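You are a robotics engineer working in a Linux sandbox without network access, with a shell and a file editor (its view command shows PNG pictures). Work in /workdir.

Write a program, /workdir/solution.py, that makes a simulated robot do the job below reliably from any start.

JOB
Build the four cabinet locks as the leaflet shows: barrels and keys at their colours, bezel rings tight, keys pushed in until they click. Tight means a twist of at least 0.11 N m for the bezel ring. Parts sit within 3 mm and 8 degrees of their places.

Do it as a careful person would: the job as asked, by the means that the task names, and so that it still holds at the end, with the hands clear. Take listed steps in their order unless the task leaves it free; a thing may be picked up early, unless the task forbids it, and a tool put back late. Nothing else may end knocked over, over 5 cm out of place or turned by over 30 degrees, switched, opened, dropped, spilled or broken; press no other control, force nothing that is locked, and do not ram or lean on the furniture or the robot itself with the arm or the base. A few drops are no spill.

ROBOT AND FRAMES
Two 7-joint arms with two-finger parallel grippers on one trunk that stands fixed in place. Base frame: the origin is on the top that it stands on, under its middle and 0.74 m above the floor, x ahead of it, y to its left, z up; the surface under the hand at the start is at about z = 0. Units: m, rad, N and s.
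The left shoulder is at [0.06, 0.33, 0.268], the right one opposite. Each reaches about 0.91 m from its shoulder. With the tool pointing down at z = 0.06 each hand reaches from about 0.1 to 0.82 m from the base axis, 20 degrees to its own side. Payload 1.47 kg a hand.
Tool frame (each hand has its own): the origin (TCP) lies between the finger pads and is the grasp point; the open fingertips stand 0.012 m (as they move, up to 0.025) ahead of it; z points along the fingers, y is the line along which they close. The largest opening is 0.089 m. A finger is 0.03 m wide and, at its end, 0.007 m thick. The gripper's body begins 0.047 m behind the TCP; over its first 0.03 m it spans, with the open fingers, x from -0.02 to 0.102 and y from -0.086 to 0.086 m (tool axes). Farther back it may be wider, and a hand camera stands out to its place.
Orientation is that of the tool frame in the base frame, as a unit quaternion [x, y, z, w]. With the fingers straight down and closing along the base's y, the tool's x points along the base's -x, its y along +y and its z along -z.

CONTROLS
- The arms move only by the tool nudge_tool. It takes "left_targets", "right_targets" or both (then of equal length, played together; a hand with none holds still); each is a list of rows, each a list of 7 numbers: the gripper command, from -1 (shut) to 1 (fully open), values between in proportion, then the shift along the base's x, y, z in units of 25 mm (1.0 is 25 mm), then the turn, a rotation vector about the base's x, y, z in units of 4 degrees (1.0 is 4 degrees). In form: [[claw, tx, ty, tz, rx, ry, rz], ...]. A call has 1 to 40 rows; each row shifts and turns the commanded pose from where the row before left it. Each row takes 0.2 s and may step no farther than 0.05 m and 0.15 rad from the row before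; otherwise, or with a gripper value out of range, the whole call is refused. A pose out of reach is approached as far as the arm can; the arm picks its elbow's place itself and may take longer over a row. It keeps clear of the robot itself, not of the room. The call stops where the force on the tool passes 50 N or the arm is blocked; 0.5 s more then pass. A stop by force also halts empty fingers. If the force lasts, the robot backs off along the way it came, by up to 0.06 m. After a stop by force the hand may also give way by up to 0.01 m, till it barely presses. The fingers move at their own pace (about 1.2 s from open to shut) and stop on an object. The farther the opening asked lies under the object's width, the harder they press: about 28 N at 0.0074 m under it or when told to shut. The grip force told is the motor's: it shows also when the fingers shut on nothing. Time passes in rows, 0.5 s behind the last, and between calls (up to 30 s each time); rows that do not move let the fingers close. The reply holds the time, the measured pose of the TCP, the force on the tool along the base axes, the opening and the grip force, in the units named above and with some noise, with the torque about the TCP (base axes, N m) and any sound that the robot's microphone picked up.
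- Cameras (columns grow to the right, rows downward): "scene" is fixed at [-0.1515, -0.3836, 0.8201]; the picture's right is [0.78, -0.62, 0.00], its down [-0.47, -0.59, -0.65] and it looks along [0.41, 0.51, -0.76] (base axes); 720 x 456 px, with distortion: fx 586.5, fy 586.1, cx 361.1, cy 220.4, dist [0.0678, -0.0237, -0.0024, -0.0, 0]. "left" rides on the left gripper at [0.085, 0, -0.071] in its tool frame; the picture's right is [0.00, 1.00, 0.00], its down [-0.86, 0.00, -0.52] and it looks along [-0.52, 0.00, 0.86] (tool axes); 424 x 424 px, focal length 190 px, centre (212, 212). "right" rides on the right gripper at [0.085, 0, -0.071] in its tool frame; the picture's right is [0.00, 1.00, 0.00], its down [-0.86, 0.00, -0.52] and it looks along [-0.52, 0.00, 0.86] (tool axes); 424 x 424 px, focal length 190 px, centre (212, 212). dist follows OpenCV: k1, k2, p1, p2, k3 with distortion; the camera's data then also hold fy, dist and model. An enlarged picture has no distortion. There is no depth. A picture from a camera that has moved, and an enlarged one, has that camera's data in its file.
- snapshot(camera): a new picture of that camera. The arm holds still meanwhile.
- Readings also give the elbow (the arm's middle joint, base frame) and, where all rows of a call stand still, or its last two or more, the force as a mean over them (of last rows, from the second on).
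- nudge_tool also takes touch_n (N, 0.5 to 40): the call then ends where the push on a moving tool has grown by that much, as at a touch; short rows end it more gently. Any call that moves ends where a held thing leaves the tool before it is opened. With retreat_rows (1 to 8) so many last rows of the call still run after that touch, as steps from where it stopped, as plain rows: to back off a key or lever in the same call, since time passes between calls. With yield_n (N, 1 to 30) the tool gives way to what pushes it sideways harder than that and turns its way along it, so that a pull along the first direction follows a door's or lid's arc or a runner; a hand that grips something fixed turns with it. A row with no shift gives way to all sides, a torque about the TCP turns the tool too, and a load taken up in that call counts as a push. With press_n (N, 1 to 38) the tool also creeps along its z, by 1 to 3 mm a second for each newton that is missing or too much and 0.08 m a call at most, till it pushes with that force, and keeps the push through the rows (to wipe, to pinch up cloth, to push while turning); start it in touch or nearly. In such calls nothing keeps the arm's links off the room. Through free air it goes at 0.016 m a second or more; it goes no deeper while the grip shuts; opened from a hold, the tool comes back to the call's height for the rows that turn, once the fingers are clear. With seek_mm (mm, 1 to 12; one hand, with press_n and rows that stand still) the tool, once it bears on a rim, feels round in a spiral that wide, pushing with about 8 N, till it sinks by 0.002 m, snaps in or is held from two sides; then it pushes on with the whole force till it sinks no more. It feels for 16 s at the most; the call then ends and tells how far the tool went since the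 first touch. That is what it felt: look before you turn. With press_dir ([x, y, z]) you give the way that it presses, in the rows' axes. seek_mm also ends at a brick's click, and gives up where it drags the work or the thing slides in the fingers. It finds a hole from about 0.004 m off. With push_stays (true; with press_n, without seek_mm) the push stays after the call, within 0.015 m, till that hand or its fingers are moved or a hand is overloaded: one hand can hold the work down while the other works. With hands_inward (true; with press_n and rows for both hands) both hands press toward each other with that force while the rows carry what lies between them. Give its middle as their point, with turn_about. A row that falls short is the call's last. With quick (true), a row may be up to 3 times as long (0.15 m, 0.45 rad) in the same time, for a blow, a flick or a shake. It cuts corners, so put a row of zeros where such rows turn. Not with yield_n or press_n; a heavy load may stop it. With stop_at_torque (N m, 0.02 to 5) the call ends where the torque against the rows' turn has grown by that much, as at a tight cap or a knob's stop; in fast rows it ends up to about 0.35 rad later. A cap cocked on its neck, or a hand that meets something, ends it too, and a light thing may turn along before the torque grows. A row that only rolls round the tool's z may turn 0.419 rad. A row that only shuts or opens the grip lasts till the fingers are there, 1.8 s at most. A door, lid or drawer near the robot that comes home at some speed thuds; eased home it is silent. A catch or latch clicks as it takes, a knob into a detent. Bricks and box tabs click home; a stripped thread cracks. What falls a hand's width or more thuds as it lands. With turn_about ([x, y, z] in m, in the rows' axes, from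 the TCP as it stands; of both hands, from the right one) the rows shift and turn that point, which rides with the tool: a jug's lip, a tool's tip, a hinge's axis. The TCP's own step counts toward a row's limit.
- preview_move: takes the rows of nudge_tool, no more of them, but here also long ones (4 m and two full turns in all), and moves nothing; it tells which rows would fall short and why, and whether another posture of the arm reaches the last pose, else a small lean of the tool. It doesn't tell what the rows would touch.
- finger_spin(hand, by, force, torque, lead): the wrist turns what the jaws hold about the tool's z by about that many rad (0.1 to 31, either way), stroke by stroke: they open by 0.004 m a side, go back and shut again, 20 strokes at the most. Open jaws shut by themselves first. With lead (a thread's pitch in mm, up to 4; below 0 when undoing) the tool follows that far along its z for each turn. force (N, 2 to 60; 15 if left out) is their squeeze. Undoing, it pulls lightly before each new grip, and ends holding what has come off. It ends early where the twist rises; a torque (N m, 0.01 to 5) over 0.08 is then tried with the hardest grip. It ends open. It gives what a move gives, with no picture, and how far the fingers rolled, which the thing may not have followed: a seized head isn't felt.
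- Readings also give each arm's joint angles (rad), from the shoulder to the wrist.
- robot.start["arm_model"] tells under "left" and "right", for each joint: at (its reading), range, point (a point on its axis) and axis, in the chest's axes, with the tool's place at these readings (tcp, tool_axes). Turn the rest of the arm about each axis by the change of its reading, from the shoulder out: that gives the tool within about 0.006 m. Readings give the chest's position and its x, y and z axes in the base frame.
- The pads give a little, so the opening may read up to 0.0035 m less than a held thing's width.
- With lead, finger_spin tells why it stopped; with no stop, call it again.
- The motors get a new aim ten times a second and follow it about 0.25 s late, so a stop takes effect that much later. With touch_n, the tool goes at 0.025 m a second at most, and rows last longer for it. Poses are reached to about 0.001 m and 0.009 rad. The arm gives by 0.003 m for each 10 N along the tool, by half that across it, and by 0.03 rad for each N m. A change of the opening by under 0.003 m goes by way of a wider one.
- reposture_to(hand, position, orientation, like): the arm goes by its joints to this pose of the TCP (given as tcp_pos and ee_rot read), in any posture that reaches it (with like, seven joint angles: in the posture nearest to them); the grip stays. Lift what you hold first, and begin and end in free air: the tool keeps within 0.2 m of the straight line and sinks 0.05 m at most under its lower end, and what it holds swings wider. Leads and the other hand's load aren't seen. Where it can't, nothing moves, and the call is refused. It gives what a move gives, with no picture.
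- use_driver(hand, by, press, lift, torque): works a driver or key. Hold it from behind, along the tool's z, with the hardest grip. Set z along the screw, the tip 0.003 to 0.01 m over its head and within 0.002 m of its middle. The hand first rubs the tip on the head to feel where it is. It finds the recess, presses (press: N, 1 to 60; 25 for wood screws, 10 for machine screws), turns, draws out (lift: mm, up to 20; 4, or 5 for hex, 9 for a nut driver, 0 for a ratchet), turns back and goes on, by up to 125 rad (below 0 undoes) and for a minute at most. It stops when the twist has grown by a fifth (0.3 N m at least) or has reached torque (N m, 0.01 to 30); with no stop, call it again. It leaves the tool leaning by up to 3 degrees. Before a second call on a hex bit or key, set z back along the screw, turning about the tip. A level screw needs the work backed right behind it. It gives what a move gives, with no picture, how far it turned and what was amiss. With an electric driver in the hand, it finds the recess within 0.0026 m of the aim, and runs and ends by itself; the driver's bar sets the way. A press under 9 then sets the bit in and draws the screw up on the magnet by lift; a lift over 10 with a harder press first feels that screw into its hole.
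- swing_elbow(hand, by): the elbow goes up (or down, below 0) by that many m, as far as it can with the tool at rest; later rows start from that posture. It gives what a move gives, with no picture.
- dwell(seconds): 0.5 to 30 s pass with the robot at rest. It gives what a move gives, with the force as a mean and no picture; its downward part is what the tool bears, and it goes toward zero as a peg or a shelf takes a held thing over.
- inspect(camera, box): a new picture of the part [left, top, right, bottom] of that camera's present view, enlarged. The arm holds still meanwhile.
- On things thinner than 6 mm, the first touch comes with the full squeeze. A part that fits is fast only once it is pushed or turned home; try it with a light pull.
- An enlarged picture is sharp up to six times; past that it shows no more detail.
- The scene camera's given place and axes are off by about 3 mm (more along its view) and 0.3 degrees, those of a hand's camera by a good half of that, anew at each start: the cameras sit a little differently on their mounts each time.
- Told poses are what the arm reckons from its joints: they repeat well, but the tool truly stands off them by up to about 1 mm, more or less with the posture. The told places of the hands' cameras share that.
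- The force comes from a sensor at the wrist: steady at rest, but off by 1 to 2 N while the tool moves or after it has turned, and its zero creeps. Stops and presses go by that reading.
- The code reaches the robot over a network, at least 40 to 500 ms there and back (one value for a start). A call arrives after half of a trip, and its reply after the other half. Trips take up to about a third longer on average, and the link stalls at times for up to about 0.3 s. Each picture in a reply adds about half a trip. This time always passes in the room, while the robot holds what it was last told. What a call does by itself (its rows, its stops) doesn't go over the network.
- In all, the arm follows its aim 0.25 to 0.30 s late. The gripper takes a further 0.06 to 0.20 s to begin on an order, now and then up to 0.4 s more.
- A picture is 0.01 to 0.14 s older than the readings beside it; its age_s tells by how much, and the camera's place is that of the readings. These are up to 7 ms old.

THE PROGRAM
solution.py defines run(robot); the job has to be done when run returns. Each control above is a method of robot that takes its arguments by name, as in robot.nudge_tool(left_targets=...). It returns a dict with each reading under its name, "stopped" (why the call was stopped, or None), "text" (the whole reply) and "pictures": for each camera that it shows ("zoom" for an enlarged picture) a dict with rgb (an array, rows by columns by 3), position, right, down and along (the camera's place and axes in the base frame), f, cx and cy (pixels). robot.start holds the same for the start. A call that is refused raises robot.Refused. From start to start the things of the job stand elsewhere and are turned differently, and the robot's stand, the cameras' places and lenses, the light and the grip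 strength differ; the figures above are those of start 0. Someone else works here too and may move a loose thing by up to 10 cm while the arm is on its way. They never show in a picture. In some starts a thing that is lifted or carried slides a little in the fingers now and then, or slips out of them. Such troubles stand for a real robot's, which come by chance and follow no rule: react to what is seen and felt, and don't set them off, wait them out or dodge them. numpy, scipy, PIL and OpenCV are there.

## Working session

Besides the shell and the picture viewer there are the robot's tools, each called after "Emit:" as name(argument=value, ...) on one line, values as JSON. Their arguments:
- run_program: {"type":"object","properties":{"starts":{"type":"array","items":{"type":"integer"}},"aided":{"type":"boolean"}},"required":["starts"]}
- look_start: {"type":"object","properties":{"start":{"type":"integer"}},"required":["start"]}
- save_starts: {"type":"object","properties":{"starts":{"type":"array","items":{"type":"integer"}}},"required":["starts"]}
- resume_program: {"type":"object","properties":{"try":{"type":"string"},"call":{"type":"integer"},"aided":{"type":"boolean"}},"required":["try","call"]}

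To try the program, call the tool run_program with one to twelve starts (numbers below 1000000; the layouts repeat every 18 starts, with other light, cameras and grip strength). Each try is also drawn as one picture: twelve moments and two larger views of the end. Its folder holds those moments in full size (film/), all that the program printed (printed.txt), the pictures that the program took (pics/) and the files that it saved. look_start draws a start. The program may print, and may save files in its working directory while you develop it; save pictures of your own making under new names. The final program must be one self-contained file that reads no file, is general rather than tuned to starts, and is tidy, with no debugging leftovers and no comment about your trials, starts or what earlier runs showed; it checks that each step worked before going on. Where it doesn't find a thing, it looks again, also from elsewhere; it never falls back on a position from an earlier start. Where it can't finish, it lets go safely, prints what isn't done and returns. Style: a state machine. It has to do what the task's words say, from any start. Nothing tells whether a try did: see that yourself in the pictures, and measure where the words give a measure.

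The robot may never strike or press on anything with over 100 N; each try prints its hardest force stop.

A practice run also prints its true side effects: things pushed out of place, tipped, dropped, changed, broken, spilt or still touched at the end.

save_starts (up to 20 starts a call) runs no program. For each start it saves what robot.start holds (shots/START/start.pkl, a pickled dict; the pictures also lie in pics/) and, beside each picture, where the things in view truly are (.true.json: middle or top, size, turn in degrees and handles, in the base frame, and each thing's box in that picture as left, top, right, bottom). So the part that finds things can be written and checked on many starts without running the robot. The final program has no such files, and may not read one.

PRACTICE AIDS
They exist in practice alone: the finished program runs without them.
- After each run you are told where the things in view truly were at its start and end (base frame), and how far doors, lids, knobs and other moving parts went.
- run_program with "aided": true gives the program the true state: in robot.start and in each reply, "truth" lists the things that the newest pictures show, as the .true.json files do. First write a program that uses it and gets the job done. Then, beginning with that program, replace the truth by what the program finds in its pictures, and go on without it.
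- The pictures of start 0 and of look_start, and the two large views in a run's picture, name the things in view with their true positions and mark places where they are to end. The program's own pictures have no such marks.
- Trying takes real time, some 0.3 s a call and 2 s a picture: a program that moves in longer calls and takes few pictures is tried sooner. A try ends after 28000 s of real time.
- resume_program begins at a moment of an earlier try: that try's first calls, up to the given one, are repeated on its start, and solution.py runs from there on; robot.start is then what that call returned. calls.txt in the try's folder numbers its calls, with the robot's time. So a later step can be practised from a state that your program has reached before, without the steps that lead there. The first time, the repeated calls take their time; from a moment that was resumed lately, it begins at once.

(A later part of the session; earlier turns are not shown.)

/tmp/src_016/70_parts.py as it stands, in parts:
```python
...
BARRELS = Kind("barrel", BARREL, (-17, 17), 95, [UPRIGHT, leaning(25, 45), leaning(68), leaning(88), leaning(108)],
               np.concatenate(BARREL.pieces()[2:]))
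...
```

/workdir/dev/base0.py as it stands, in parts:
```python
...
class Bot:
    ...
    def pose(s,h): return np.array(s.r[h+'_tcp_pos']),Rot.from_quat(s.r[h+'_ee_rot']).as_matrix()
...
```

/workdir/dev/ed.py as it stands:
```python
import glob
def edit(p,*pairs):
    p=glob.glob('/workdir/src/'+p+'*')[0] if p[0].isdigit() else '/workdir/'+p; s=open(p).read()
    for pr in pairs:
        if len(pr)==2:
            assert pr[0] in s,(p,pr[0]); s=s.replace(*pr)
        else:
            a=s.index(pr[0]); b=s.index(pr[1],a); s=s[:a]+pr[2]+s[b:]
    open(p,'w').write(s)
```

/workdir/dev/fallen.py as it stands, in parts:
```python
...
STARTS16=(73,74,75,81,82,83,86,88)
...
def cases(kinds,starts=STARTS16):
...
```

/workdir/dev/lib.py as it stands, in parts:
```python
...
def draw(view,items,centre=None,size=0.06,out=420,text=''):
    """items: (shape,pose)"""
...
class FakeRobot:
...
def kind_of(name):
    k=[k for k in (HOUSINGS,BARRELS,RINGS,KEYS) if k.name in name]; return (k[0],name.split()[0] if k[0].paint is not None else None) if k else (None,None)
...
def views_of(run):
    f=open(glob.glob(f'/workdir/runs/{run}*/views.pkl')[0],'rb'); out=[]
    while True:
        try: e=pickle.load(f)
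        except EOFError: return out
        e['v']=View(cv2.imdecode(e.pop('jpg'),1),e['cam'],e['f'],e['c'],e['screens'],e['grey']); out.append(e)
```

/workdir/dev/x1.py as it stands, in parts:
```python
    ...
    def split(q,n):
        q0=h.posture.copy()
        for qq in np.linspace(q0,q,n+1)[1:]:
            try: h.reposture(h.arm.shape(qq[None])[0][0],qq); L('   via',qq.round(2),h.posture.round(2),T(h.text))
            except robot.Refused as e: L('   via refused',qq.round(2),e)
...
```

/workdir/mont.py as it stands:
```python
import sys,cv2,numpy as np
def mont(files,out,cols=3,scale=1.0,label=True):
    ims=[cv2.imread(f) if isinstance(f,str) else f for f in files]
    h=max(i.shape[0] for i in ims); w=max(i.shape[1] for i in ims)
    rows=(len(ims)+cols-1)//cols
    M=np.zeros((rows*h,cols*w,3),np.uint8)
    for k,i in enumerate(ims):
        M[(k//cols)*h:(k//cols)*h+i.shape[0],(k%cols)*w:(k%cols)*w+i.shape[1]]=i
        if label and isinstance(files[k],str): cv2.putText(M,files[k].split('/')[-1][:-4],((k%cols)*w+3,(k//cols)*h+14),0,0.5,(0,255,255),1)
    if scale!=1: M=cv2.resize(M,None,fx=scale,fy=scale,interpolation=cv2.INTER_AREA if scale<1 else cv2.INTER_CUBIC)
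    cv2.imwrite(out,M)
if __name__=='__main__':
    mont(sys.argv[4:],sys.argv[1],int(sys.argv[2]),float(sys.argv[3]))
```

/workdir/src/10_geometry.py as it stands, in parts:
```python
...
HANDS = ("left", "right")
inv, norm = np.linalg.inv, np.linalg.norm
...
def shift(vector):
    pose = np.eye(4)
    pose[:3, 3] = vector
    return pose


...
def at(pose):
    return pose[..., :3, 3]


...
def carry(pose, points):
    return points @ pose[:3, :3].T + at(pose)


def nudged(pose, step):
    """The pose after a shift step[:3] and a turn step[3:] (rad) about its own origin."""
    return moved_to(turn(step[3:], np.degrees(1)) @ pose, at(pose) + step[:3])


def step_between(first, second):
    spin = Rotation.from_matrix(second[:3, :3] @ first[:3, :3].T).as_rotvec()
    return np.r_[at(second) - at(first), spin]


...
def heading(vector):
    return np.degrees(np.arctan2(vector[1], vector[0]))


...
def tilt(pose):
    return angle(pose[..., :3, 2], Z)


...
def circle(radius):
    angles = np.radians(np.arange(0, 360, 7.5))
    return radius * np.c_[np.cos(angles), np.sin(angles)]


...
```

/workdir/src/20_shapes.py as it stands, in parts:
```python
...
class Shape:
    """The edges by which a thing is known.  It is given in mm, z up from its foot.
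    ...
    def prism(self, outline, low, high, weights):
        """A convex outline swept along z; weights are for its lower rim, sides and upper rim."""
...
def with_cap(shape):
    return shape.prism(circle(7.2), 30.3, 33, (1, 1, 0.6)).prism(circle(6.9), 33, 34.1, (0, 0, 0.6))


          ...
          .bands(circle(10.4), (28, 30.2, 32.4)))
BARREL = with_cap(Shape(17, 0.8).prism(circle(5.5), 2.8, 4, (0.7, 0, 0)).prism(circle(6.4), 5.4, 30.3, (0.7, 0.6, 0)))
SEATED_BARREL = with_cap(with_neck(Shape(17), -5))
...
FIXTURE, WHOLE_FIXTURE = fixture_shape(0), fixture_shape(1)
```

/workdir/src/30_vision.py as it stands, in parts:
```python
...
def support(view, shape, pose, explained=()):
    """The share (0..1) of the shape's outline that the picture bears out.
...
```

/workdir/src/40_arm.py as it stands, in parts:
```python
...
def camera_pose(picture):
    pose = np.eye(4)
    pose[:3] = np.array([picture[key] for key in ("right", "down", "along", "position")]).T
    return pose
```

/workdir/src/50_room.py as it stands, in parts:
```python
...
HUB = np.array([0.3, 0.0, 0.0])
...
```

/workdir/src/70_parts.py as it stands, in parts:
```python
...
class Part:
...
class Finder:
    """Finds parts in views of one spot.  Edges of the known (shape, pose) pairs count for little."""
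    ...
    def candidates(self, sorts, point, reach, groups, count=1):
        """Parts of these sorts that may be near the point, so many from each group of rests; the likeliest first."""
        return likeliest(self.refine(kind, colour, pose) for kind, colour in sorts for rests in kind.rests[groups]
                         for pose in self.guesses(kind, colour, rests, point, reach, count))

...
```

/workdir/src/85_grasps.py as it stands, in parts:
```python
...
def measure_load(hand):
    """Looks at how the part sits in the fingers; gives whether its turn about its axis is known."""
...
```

View /tmp/m.png

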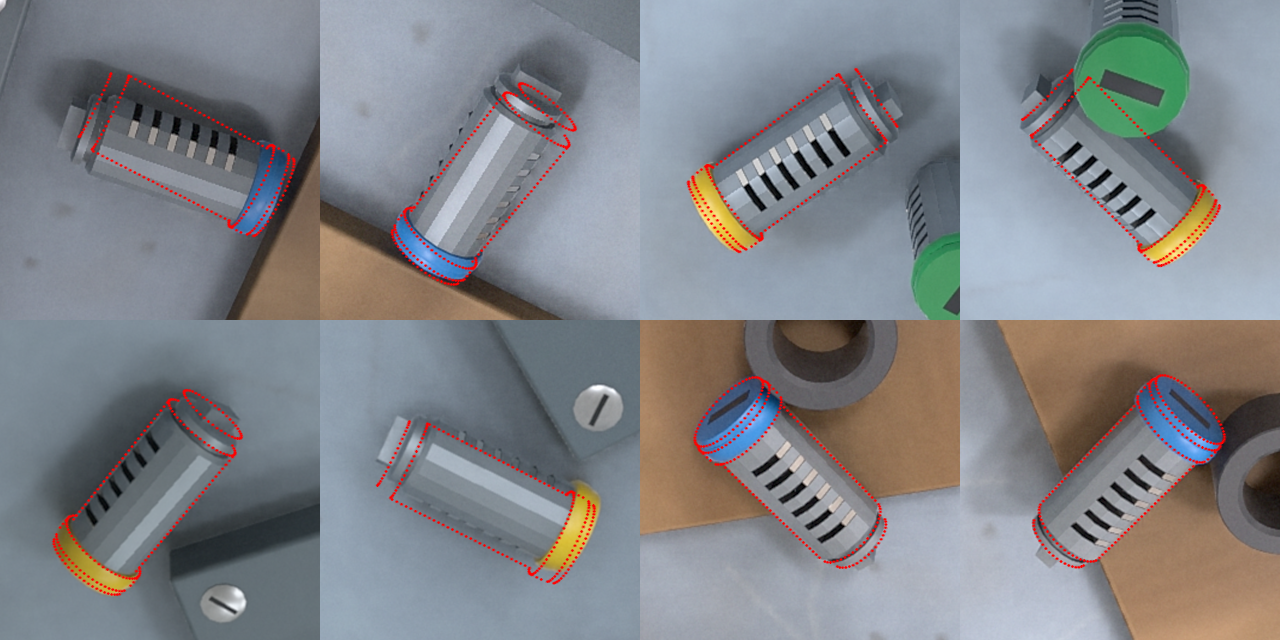

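```bash
cd /workdir && cat > /tmp/e9.py <<'E'
exec(open('/workdir/dev/lib.py').read()); exec(open('/workdir/dev/fallen.py').read())
C=[c for c in cases([BARRELS]) if c['t']['tilt'] in (87,88)]
def mk(tail,body,cap,top,r=6.4,lo=5.4,tr=5.5,t0=2.8): return Shape(17,.8).prism(circle(tr),t0,4,tail).prism(circle(r),lo,30.3,body).prism(circle(7.2),30.3,33,cap).prism(circle(6.9),33,34.1,top)
V={'now':mk((.7,0,0),(.7,.6,0),(1,1,.6),(0,0,.6)),
'a':mk((.7,1,0),(.7,.4,0),(1.3,3,.3),(0,0,1)),
'b':mk((1,2,0),(.7,.3,0),(1.3,4,.3),(0,0,1)),
'c':mk((.7,1,0),(.7,.4,0),(1.3,3,.3),(0,0,1),r=6.2),
'd':mk((.7,1,0),(.7,.4,0),(1.3,3,.3),(0,0,1),lo=5.0),
'e':mk((.7,1,0),(.7,.4,0),(1.3,3,.3),(0,0,1),tr=5.9)}
for name in sys.argv[1:]:
    BARRELS.shape=V[name]; R=[]
    for c in C:
        P=[Finder(v,c['floor'],[(WHOLE_FIXTURE,c['F'])]).candidates([c['sort']],c['point'],.02,slice(1,2),3)[0] for v in (c['views'][:2],c['views'][2:])]
        R+=[(p.score,abs(tilt(p.pose)-88),abs((heading(P[0].pose[:3,2])-heading(P[1].pose[:3,2])+180)%360-180),1000*norm(at(p.pose)-c['t']['centre'])) for p in P]
    R=np.array(R); print(name,'mean',R.mean(0).round(2),'minscore',R[:,0].min().round(2),'max',R.max(0).round(1),flush=True)
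E
(timeout 570 python /tmp/e9.py now a b > /tmp/o2 &  timeout 570 python /tmp/e9.py c d e > /tmp/o3; wait); cat /tmp/o2 /tmp/o3
```

```text
now mean [0.57 2.18 0.93 1.51] minscore 0.42 max [ 0.7 14.1  5.1  3.6]
a mean [0.64 1.83 1.09 1.44] minscore 0.47 max [0.8 6.6 3.7 3.2]
b mean [0.65 1.81 1.01 1.38] minscore 0.48 max [0.8 6.7 3.3 3.2]
c mean [0.62 1.74 1.39 1.37] minscore 0.47 max [0.8 4.8 3.3 2.8]
d mean [0.64 1.62 1.31 1.43] minscore 0.48 max [0.8 8.1 6.  2.9]
e mean [0.63 1.91 1.28 1.39] minscore 0.48 max [0.7 6.  3.9 3. ]
```

```bash
cd /workdir && cat > /tmp/p.py <<'E'
exec(open('/workdir/dev/ed.py').read())
edit('20',("shape.prism(circle(7.2), 30.3, 33, (1, 1, 0.6)).prism(circle(6.9), 33, 34.1, (0, 0, 0.6))","shape.prism(circle(7.2), 30.3, 33, (1.3, 4, 0.3)).prism(circle(6.9), 33, 34.1, (0, 0, 1))"),
("prism(circle(5.5), 2.8, 4, (0.7, 0, 0)).prism(circle(6.4), 5.4, 30.3, (0.7, 0.6, 0)))","prism(circle(5.5), 2.8, 4, (1, 2, 0)).prism(circle(6.3), 5.2, 30.3, (0.7, 0.3, 0)))"))
E
python /tmp/p.py; cat > /tmp/e10.py <<'E'
exec(open('/workdir/dev/lib.py').read()); exec(open('/workdir/dev/fallen.py').read())
class H:
    turn_score=0
    def holds(s): return True
    def photo(s,*a): return s.v
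R=collections.defaultdict(list); ims=[]
for n in STARTS16:
    for e in views_of(f'016_start{n}'):
        if e['tag']!='held': continue
        k,c=kind_of(e['load']); h=H(); h.v=e['v']; h.pose=e['pose']; h.held=e['held']; h.load=Part(k,c,np.eye(4))
        mid=lambda p:carry(p,Z*(k.foot+k.top)/2); g=h.pose@h.held
        T=[t for t in e['truth'] if kind_of(t['name'])==(k,c) and norm(t['centre']-mid(g))<.03]
        if not T: continue
        t=T[0]; measure_load(h); p=h.pose@h.held
        r=[tilt(g)-t['tilt'],tilt(p)-t['tilt'],*(1000*(mid(g)-t['centre'])@h.pose[:3,:3]),*(1000*(mid(p)-t['centre'])@h.pose[:3,:3])]
        R[k.name].append(r)
        if max(abs(r[0]),abs(r[1]))>2.5 or abs(np.array(r[2:])).max()>2.8:
            print(len(ims),n,e['n'],k.name,t['tilt'],np.round(r,1),round(support(h.v,k.shape,p),2)); ims.append(draw(h.v,[(k.shape,p)],mid(g),.06,250,str(len(ims))))
for k in R: print(k,len(R[k]),np.mean(R[k],0).round(1),np.std(R[k],0).round(1))
mont(ims[:20],'/tmp/m.png',5)
E
timeout 500 python /tmp/e10.py
```

```text
0 73 263 key 45 [-3.5 -3.5 -1.9  1.5 -0.6 -1.9  1.6 -0.6] 0.39
1 74 71 housing 0 [ 0.1  0.5 -1.8 -0.2 -0.1 -2.9  0.4 -0.2] 0.83
2 74 94 housing 70 [ 0.1  3.9 -0.2  0.9 -0.2  1.2  0.1  1.3] 0.5
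3 74 269 key 60 [ 0.2  1.6  1.8  1.7 -0.7  0.9  2.8 -0.3] 0.6
4 75 158 barrel 2 [-1.9 -1.4 -2.9 -0.2  0.3 -3.  -0.8  0.3] 0.68
5 75 177 barrel 45 [ 0.3 -3.8 -0.1 -1.  -0.7  0.8 -1.1 -3.5] 0.6
6 75 250 key 45 [-0.3 -0.3 -0.7 -2.8  0.7 -0.2 -3.3  0.8] 0.71
7 81 87 housing 70 [ 0.4  6.2 -0.6  1.  -0.  -0.9  0.9  3.2] 0.44
8 81 140 barrel 3 [-2.9 -2.6 -0.4 -0.7  0.3 -0.6 -1.3  0.2] 0.67
9 81 221 key 20 [ 0.1 -3.7  1.2  0.1 -3.4 -0.6  0.9 -0.2] 0.62
10 82 137 barrel 3 [-2.9 -2.7  1.  -1.1 -0.4  0.7 -1.3 -0.4] 0.5
11 82 156 barrel 3 [-3.  -2.7 -0.5  1.4  0.5 -0.9  1.9  0.5] 0.49
12 82 173 barrel 4 [-3.9 -3.9 -0.9  1.2  0.  -1.1  1.6 -0. ] 0.41
13 82 175 barrel 4 [-3.9 -3.7 -0.1  1.   0.4 -0.   1.2  0.4] 0.43
14 82 229 key 45 [ 0.  -4.  -1.3 -0.5 -0.5 -1.6 -1.2  0.6] 0.66
15 82 264 key 0 [ 0.1  2.7  0.3 -0.3  0.3 -0.9  0.6  0.9] 0.71
16 82 267 key 45 [-2.8 -3.  -0.4  1.1  0.8 -1.3  1.4  0.7] 0.65
17 82 284 key 20 [ 0.4 -1.   1.   0.5 -0.2  0.9  1.4  3.6] 0.44
18 88 80 housing 85 [ 0.5 -7.4 -0.9 -0.4  0.1 -0.4 -0.3  1.4] 0.57
19 88 138 barrel 0 [ 0.2  0.   1.9 -0.3 -5.2  1.4 -0.1 -0. ] 0.83
20 88 239 key 0 [ 0.3  3.7 -0.5 -0.8  0.3 -2.1 -1.1 -0.3] 0.72
21 88 245 key 70 [-3.5 -3.6 -2.5 -0.  -0.8 -2.7  0.3 -0.9] 0.4
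22 88 290 key 45 [ 0.4 -3.6 -0.3 -0.6 -0.7 -1.1 -0.7  0.8] 0.72
housing 51 [ 0.2  0.3 -0.3  0.  -0.1 -0.2  0.   0.2] [0.2 1.5 0.9 0.8 0.5 1.  1.1 0.7]
barrel 46 [-0.9 -0.8 -0.5 -0.  -0.  -0.4 -0.1  0. ] [1.1 1.1 1.  0.8 0.9 0.9 1.1 0.7]
bezel ring 32 [-0.1  0.2 -0.2  0.   0.2 -0.1 -0.1  0.1] [0.5 0.7 0.8 0.4 0.3 1.  0.6 0.4]
key 64 [-0.3 -0.2 -0.4 -0.  -0.1 -0.6  0.1  0.1] [0.8 1.4 1.  0.9 0.7 1.  1.1 0.7]
```

View /tmp/m.png

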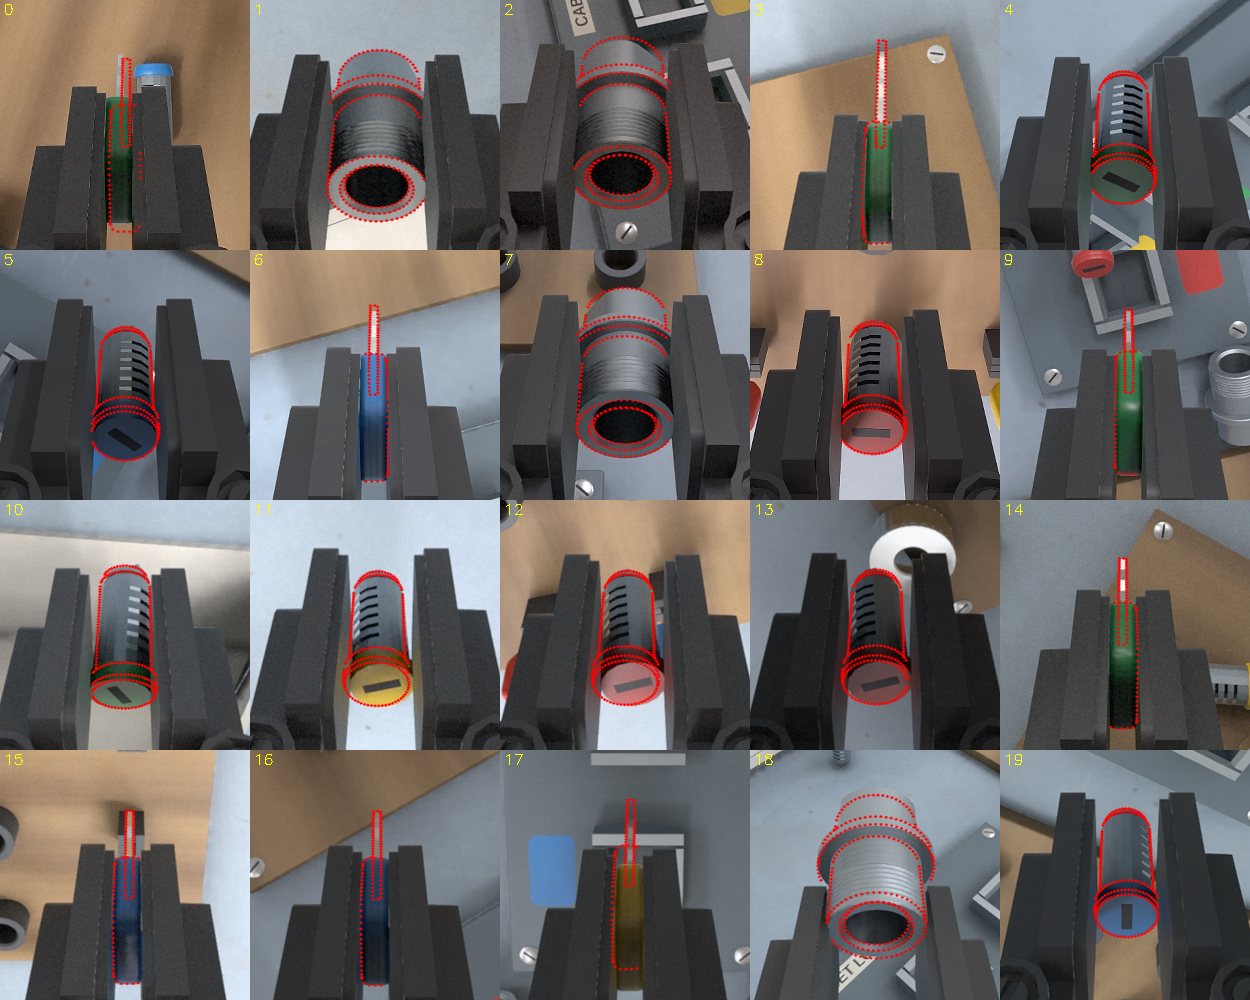

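```bash
cd /workdir && cat > /tmp/e11.py <<'E'
exec(open('/workdir/dev/lib.py').read())
for run in ('016_start73','016_start82','013_start79','013_start72'):
  E=views_of(run)
  for h in HANDS:
    M=[(e['tag'].split()[0],inv(e['pose'])@e['cam']) for e in E if e['hand']==h]; m=np.median([x[1] for x in M],0)
    for tag in ('survey','pick','held','carry','insert'):
        d=np.array([step_between(np.eye(4),x@inv(m)) for t,x in M if t==tag])
        if len(d): print(run,h,tag,len(d),(d.std(0)*[1e3,1e3,1e3,57,57,57]).round(2),(abs(d).max(0)*[1e3,1e3,1e3,57,57,57]).round(1))
E
timeout 500 python /tmp/e11.py
```

```text
016_start73 left survey 7 [0.39 0.31 0.17 0.07 0.07 0.03] [2.1 1.2 1.1 0.2 0.1 0.2]
016_start73 left pick 5 [0.4  0.18 0.3  0.13 0.05 0.07] [0.9 0.4 0.8 0.3 0.1 0.1]
016_start73 left held 10 [0.65 0.31 0.44 0.09 0.06 0.06] [1.6 0.9 0.8 0.1 0.2 0.1]
016_start73 right survey 17 [0.57 0.64 0.34 0.08 0.05 0.05] [1.8 1.7 5.9 0.3 0.1 0.2]
016_start73 right pick 8 [0.61 0.79 0.48 0.06 0.05 0.07] [1.6 1.5 1.3 0.1 0.1 0.2]
016_start73 right held 14 [0.52 0.88 0.38 0.1  0.05 0.06] [1.5 1.6 1.3 0.4 0.1 0.2]
016_start82 left survey 7 [0.59 0.3  0.39 0.08 0.04 0.05] [2.6 1.3 1.  0.5 0.1 0.1]
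016_start82 left pick 4 [0.45 0.46 0.05 0.07 0.04 0.06] [0.9 0.8 0.1 0.1 0.1 0.1]
016_start82 left held 8 [0.48 0.56 0.29 0.06 0.09 0.07] [1.3 0.9 0.6 0.1 0.1 0.1]
016_start82 right survey 17 [0.64 0.9  0.22 0.1  0.04 0.06] [1.8 3.7 1.7 0.3 0.2 0.2]
016_start82 right pick 9 [1.18 0.83 0.17 0.09 0.06 0.05] [1.9 1.9 0.5 0.2 0.1 0.1]
016_start82 right held 18 [0.82 0.87 0.3  0.08 0.07 0.07] [1.5 1.9 0.7 0.2 0.1 0.1]
013_start79 left survey 15 [0.36 0.43 0.19 0.1  0.12 0.09] [1.  0.9 0.5 0.3 0.2 0.3]
013_start79 left pick 4 [0.3  0.43 0.03 0.03 0.04 0.05] [0.4 0.7 0.1 0.1 0.1 0.1]
013_start79 left carry 4 [0.56 0.26 0.59 0.07 0.08 0.03] [0.9 0.5 1.3 0.2 0.2 0.1]
013_start79 left insert 8 [0.38 0.43 0.11 0.04 0.05 0.08] [0.7 1.  0.4 0.  0.1 0.2]
013_start79 right survey 41 [0.78 1.37 0.84 0.1  0.13 0.07] [1.7 3.2 2.4 0.4 0.3 0.2]
013_start79 right pick 13 [0.94 0.33 0.17 0.06 0.08 0.05] [1.5 0.7 0.4 0.1 0.2 0.1]
013_start79 right carry 14 [0.83 0.42 0.3  0.06 0.06 0.04] [1.6 0.9 0.7 0.1 0.1 0.1]
013_start79 right insert 28 [0.79 0.61 0.28 0.1  0.05 0.06] [1.7 1.7 0.9 0.3 0.1 0.1]
013_start72 left survey 27 [0.81 0.46 0.56 0.11 0.08 0.07] [2.2 1.1 1.5 0.4 0.2 0.2]
013_start72 left pick 16 [0.34 0.3  0.2  0.04 0.04 0.04] [0.8 0.7 0.4 0.1 0.1 0.1]
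013_start72 left carry 15 [0.34 0.5  0.32 0.04 0.04 0.05] [0.7 1.  0.9 0.1 0.1 0.1]
013_start72 left insert 30 [0.39 0.37 0.2  0.04 0.04 0.06] [0.8 0.8 0.6 0.1 0.1 0.1]
013_start72 right survey 29 [0.99 0.75 0.88 0.1  0.08 0.06] [2.1 1.4 1.6 0.3 0.3 0.1]
013_start72 right pick 1 [0. 0. 0. 0. 0. 0.] [1.6 0.4 0.7 0.  0.  0. ]
013_start72 right carry 1 [0. 0. 0. 0. 0. 0.] [1.9 0.5 0.7 0.  0.  0.1]
013_start72 right insert 2 [0.25 0.07 0.   0.   0.   0.02] [2.4 0.7 0.3 0.2 0.2 0.1]
```

```bash
cd /workdir && cat > /tmp/e11.py <<'E'
exec(open('/workdir/dev/lib.py').read())
for run in ('016_start82','013_start79'):
  E=views_of(run)
  for h in HANDS:
    G=[e for e in E[24:] if e['hand']==h]
    A=np.concatenate([np.c_[e['pose'][:3,:3],np.eye(3)] for e in G]); y=np.concatenate([at(e['cam'])-at(e['pose']) for e in G])
    x=np.linalg.lstsq(A,y,rcond=None)[0]; print(run,h,len(G),(x*1000).round(2),((y-A@x).reshape(-1,3).std(0)*1000).round(2))
    a=np.linalg.lstsq(A[:,:3],y,rcond=None)[0]
    if run[2]=='3' and h=='right':
      for e,r in list(zip(G,(y-A[:,:3]@a).reshape(-1,3)))[20:50]: print(e['n'],e['tag'],(at(e['pose'])*1000).round(),round(heading(e['pose'][:3,0])),'res',(r*1000).round(1),'pose-aim',((at(e['pose'])-at(e['aim']))*1000).round(1))
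E
timeout 500 python /tmp/e11.py
```

```text
016_start82 left 38 [ 86.87  -0.43 -70.08   0.13  -0.48   1.75] [0.25 0.25 0.28]
016_start82 right 71 [ 85.37   1.67 -69.43   1.21  -0.41   0.31] [0.25 0.29 0.27]
013_start79 left 38 [ 85.24   0.38 -70.5   -0.     0.35   1.79] [0.34 0.34 0.35]
013_start79 right 123 [ 85.74   2.33 -71.9   -0.91   0.48  -0.02] [0.32 0.26 0.27]
117 survey [ 351. -367.  147.] 60 res [-0.8  0.5  0.2] pose-aim [ 0.  -0.3  0.2]
119 survey [ 351. -366.  147.] -40 res [-1.   0.1  0.1] pose-aim [-0.4 -0.  -0.3]
121 survey [ 509. -256.  145.] -100 res [-1.5 -0.1  0.3] pose-aim [ 0.3  0.4 -0.3]
124 survey [ 493. -250.  111.] 140 res [-1.   0.8 -0.3] pose-aim [-0.  -0.4  0.1]
126 pick [ 296. -101.  124.] 147 res [-0.4  0.8  0.2] pose-aim [-0.3  0.3 -0.1]
132 carry [ 294. -101.  124.] 146 res [-0.7  1.1 -0.2] pose-aim [-0.7 -0.2 -0.2]
134 insert [296. -16. 112.] 11 res [-0.7  0.3  0.2] pose-aim [-0.1  0.5 -0.5]
135 insert [296. -16. 112.] 11 res [-0.7  0.2  0.3] pose-aim [-0.1  0.5 -0.5]
164 carry [299. -16. 149.] 11 res [-0.5 -0.1  0.2] pose-aim [-0.3 -0.2 -0.7]
166 insert [282. -20. 110.] 11 res [-0.6 -0.1 -0.1] pose-aim [ 0.  -0.2 -0.3]
167 insert [282. -20. 110.] 11 res [-0.6 -0.1 -0.2] pose-aim [ 0.  -0.2 -0.3]
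196 set_aside [291. -17. 150.] 11 res [-0.8 -0.1  0.1] pose-aim [-0.7  0.4  0. ]
204 set_aside [ 370. -120.  118.] -60 res [-1.3  0.5 -0. ] pose-aim [0.3 0.1 0.3]
206 set_aside [ 370. -119.  117.] 40 res [-0.5 -0.1  0. ] pose-aim [-0.2  0.5 -0. ]
208 search [ 357. -134.  306.] 91 res [-0.2  0.7  0. ] pose-aim [ 0.1 -0.1  0.1]
210 search [ 173. -226.  281.] 85 res [-0.1  0.8 -0.2] pose-aim [-0.3 -0.   0.2]
212 search [ 292. -306.  306.] 90 res [-0.7  1.5 -0.2] pose-aim [ 0.2 -0.8  0.5]
214 search [ 466. -312.  305.] 92 res [-0.3  0.7  0.2] pose-aim [-0.4 -0.3  0.2]
216 search [ 128. -122.  303.] 86 res [-0.4  0.5  0.2] pose-aim [ 0.5  0.1 -0.5]
218 search [ 291. -122.  306.] 90 res [-0.4  0.6  0.2] pose-aim [-0.8 -0.1  0.1]
220 search [ 455. -122.  303.] 94 res [-1.7  0.7  0.2] pose-aim [-0.1 -0.5 -0.6]
222 search [128.  50. 299.] 85 res [-0.6  0.5  0.3] pose-aim [ 0.7  0.1 -0.2]
224 search [291.  50. 302.] 90 res [-0.5  0.7 -0.1] pose-aim [-0.5 -0.6  0.3]
226 search [456.  50. 299.] 94 res [-1.7  0.8  0.3] pose-aim [ 0.2 -0.1 -0.1]
228 search [142. 202. 280.] 81 res [-0.9  0.7 -0.1] pose-aim [1.  0.2 0. ]
236 search [ 245. -366.  147.] 60 res [-0.5  0.8 -0.3] pose-aim [ 1.4  0.1 -0.3]
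238 search [ 244. -366.  147.] -40 res [-1.3 -0.1  0.3] pose-aim [ 0.4 -0.1 -0.2]
241 pick [ 370. -120.  114.] 13 res [-0.5  0.3  0.2] pose-aim [ 0.3 -0.1 -0.5]
247 carry [ 369. -121.  114.] 13 res [-0.   0.2 -0.5] pose-aim [-0.2 -0.5 -0.1]
249 insert [295. -19. 112.] 51 res [-0.4  0.4  0.1] pose-aim [-0.1 -1.  -0.6]
```

```bash
cd /workdir && ls runs/013_start79/ runs/013_start79/pics | head -14; head -c 900 runs/013_start79/pics/$(ls runs/013_start79/pics | grep json | sed -n 50p); echo; sed -n 126,137p runs/013_start79/calls.txt | cut -c1-260; cat > /tmp/e12.py <<'E'
exec(open('/workdir/dev/lib.py').read())
for i in range(10):
    s=FakeRobot(i).start; r=[]
    for h in HANDS:
        P=shift(s[h+'_tcp_pos']); P[:3,:3]=Rotation.from_quat(s[h+'_ee_rot']).as_matrix(); m=inv(P)@camera_pose(s['pictures'][h])
        r+=[(at(m)*1000).round(1),Rotation.from_matrix(m[:3,:3]).as_euler('zyx',degrees=True).round(2),round(s['pictures'][h]['f'],1)]
    print(*r)
E
python /tmp/e12.py
```

```text
runs/013_start79/:
calls.txt
film
film.png
pics
printed.txt
solution.py
trace.txt
views.pkl

runs/013_start79/pics:
000_left.json
000_left.png
000_right.json
{"position": [0.3809, -0.1018, 0.1994], "right": [-0.0028, -1.0, 0.0015], "down": [-0.8543, 0.0032, 0.5199], "along": [-0.5199, 0.0002, -0.8543], "f": 1033.7, "cx": 217.4, "cy": 299.0, "age_s": 0.03}
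126 300.4 s inspect
127 301.9 s nudge_tool
128 304.5 s nudge_tool
129 306.1 s nudge_tool
130 307.4 s nudge_tool
131 308.7 s nudge_tool
132 309.0 s inspect
133 313.3 s reposture_to
134 313.7 s inspect
135 314.4 s inspect
136 315.9 s nudge_tool
137 318.2 s nudge_tool
[ 85.2  -0.3 -71.9] [ 89.89 -31.17   0.04] 190.2 [ 84.2  -0.1 -70.7] [ 90.02 -31.26   0.09] 190.2
[ 85.4   0.  -72.2] [ 89.88 -31.24  -0.07] 190.2 [ 86.3  -0.2 -70.3] [ 89.98 -31.23  -0.03] 190.2
[ 85.3   0.  -72.3] [ 89.79 -31.01  -0.15] 190.2 [ 85.2  -0.7 -70.8] [ 89.78 -31.03  -0.21] 190.2
[ 85.3   0.4 -72.5] [ 90.03 -31.14  -0.06] 190.2 [ 86.4  -0.2 -70.8] [ 90.01 -31.08  -0.07] 190.2
[ 85.3  -0.4 -72.4] [ 90.01 -31.18  -0.02] 190.2 [ 84.5  -1.2 -70.9] [ 90.02 -31.14  -0.01] 190.2
[ 85.4  -0.3 -72.3] [ 89.91 -31.08  -0.08] 190.2 [ 85.1  -1.4 -70.8] [ 89.92 -31.16  -0.12] 190.2
[ 85.3  -0.4 -72.1] [ 90.08 -31.18   0.03] 190.2 [ 84.6  -1.  -70.6] [ 90.07 -31.18   0.06] 190.2
[ 84.8  -0.5 -71.9] [ 90.07 -31.21   0.03] 190.2 [ 84.2   0.1 -70.7] [ 90.14 -31.2    0.  ] 190.2
[ 85.1  -0.4 -72. ] [ 90.12 -31.16   0.02] 190.2 [ 84.1  -0.7 -70.9] [ 90.1  -31.26  -0.03] 190.2
[ 84.5   0.4 -72.7] [ 89.89 -30.99  -0.03] 190.2 [ 85.2   1.4 -71.1] [ 89.87 -31.02  -0.02] 190.2
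```

```bash
cd /workdir && cat > /tmp/e11.py <<'E'
exec(open('/workdir/dev/lib.py').read()); exec(open('/workdir/dev/fallen.py').read())
from scipy.optimize import least_squares
for n in STARTS16:
  E=views_of(f'016_start{n}')
  for h in HANDS:
    G=[e for e in E[24:] if e['hand']==h]; M0=inv(G[0]['pose'])@G[0]['cam']; c=shift(HUB)
    def res(x): return np.concatenate([step_between(c@nudged(np.eye(4),x[:6])@inv(c)@e['pose']@nudged(M0,x[6:]),e['cam'])*[1e3,1e3,1e3,300,300,300] for e in G])
    s=least_squares(res,np.zeros(12)); r=s.fun.reshape(-1,6).std(0)*[1,1,1,.19,.19,.19]
    A=[];y=[]
    for e in G:
        if e['tag']=='held':
            k,cl=kind_of(e['load']); g=carry(e['pose']@e['held'],Z*(k.foot+k.top)/2)
            for t in e['truth']:
                if kind_of(t['name'])==(k,cl) and norm(t['centre']-g)<.01 and k is not BARRELS: A.append(e['pose'][:2,1]); y.append((t['centre']-at(e['pose']))@e['pose'][:3,1]*1000)
    b=np.linalg.lstsq(np.array(A),y,rcond=None)[0]
    print(n,h,'b',(s.x[:3]*1000).round(1),'rot',np.degrees(s.x[3:6]).round(2),'M',(at(nudged(M0,s.x[6:]))*1000).round(1),'res',r.round(2),'true b',b.round(1),len(y),np.std(y-np.array(A)@b).round(2))
E
timeout 500 python /tmp/e11.py; grep -h -A8 "INSERT" runs/013_start72/trace.txt | grep -E "INSERT|feel" | cut -c13-90 | head -20
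```

```text
73 left b [-0.3 -0.2  1.4] rot [-0.05 -0.01  0.02] M [ 86.8   0.3 -71.7] res [0.25 0.22 0.27 0.05 0.08 0.06] true b [ 0.  -0.1] 10 0.74
73 right b [-1.  -0.8 -0.2] rot [-0.03  0.02  0.03] M [ 86.5   0.3 -76.2] res [0.32 0.29 0.32 0.08 0.06 0.08] true b [ 0.2 -0.1] 8 0.4
74 left b [ 0.3 -0.3  1.7] rot [ 0.    0.01 -0.01] M [ 86.    0.5 -70.5] res [0.25 0.23 0.32 0.07 0.06 0.07] true b [ 0.2 -0.2] 8 0.14
74 right b [ 1.3  0.3 -0. ] rot [0.01 0.01 0.01] M [ 86.8   2.4 -68.8] res [0.23 0.21 0.3  0.06 0.05 0.06] true b [-1.2  0.4] 9 0.26
75 left b [0.3 0.2 1.3] rot [-0.02 -0.03 -0.  ] M [ 87.    0.4 -71.9] res [0.26 0.24 0.31 0.07 0.05 0.06] true b [ 0.2 -0.4] 12 0.4
75 right b [-0.3  0.7  0.1] rot [ 0.01 -0.04 -0.01] M [ 81.2  -0.4 -68.7] res [0.28 0.22 0.24 0.07 0.08 0.07] true b [ 1.4 -1. ] 8 0.27
81 left b [-0.5  0.1  1.6] rot [-0.02  0.01  0.02] M [ 85.8   0.4 -69.4] res [0.2  0.22 0.25 0.05 0.06 0.06] true b [0.3 0.2] 8 0.54
81 right b [-1.2 -0.6  0.1] rot [-0.01  0.02  0.05] M [ 86.1  -0.1 -72.2] res [0.17 0.19 0.18 0.05 0.05 0.05] true b [-0.2  0.2] 8 0.24
82 left b [ 0.4 -0.5  1.8] rot [ 0.01 -0.06 -0.01] M [ 86.9  -0.4 -70. ] res [0.23 0.25 0.31 0.07 0.05 0.06] true b [-0.   0.2] 8 0.36
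82 right b [ 1.5 -0.3  0.4] rot [ 0.02 -0.07  0.01] M [ 85.4   1.7 -69.3] res [0.26 0.3  0.26 0.06 0.06 0.07] true b [-0.3  0.2] 12 0.4
83 left b [0.4 0.1 1.4] rot [-0.04 -0.02 -0.  ] M [ 84.6   0.8 -70.1] res [0.18 0.21 0.2  0.06 0.05 0.05] true b [-0.  -0.5] 10 0.28
83 right b [-0.   0.8 -0. ] rot [-0.03 -0.04  0.01] M [ 84.7   1.7 -69.3] res [0.25 0.21 0.26 0.05 0.05 0.06] true b [ 0.2 -0.2] 10 0.48
86 left b [ 0.5 -0.4  1.7] rot [-0.01 -0.12 -0.  ] M [ 82.1   1.  -68.2] res [0.27 0.25 0.45 0.06 0.06 0.04] true b [0.9 0.1] 4 0.13
86 right b [ 1.3 -0.1  0.4] rot [ 0.05 -0.11 -0.02] M [ 82.   -1.1 -69. ] res [0.26 0.28 0.33 0.08 0.06 0.07] true b [0.1 0.1] 14 0.26
88 left b [0.1 0.3 1.6] rot [-0.03  0.    0.01] M [ 83.4   0.4 -67. ] res [0.3  0.26 0.32 0.08 0.09 0.1 ] true b [ 0.2 -0.3] 10 0.38
88 right b [-0.6  1.   0. ] rot [-0.01  0.02 -0.01] M [ 86.9  -1.1 -71.5] res [0.35 0.3  0.28 0.06 0.05 0.07] true b [-0.5 -0.8] 8 0.55
INSERT #135 red housing
  feel #139 left 2.6 off [0.2, -0.3] F [-0.3, 0.4, 0.3] w 21.2
INSERT #155 yellow housing
  feel #159 left 2.6 off [0.1, 0.4] F [-0.1, 0.3, 0.2] w 21.2
INSERT #175 green housing
  feel #179 left 2.9 off [0.3, 0.2] F [-0.2, 0.3, 0.4] w 21.2
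INSERT #214 blue housing
  feel #218 left 2.7 off [0.0, -0.1] F [-1.5, 2.0, 5.0] w 20.8
INSERT #234 red red barrel
  feel #238 left -0.6 off [0.1, -0.4] F [0.1, 0.3, 0.1] w 14.4
INSERT #254 yellow yellow barrel
  feel #258 left -0.1 off [0.1, -0.3] F [-0.1, -0.2, -0.4] w 14.4
INSERT #288 green green barrel
  feel #292 left -0.9 off [0.4, 0.4] F [-0.1, -0.1, -0.4] w 14.4
INSERT #322 blue blue barrel
  feel #326 left -0.9 off [-0.3, -0.2] F [0.3, -0.1, 0.0] w 14.4
INSERT #356 red bezel ring
  feel #360 left 3.5 off [0.2, -0.2] F [0.0, 0.1, 0.6] w 28.3
  feel #368 left -0.4 off [0.3, -0.1] F [0.2, -0.1, 0.0] w 37.6
INSERT #383 yellow bezel ring
```

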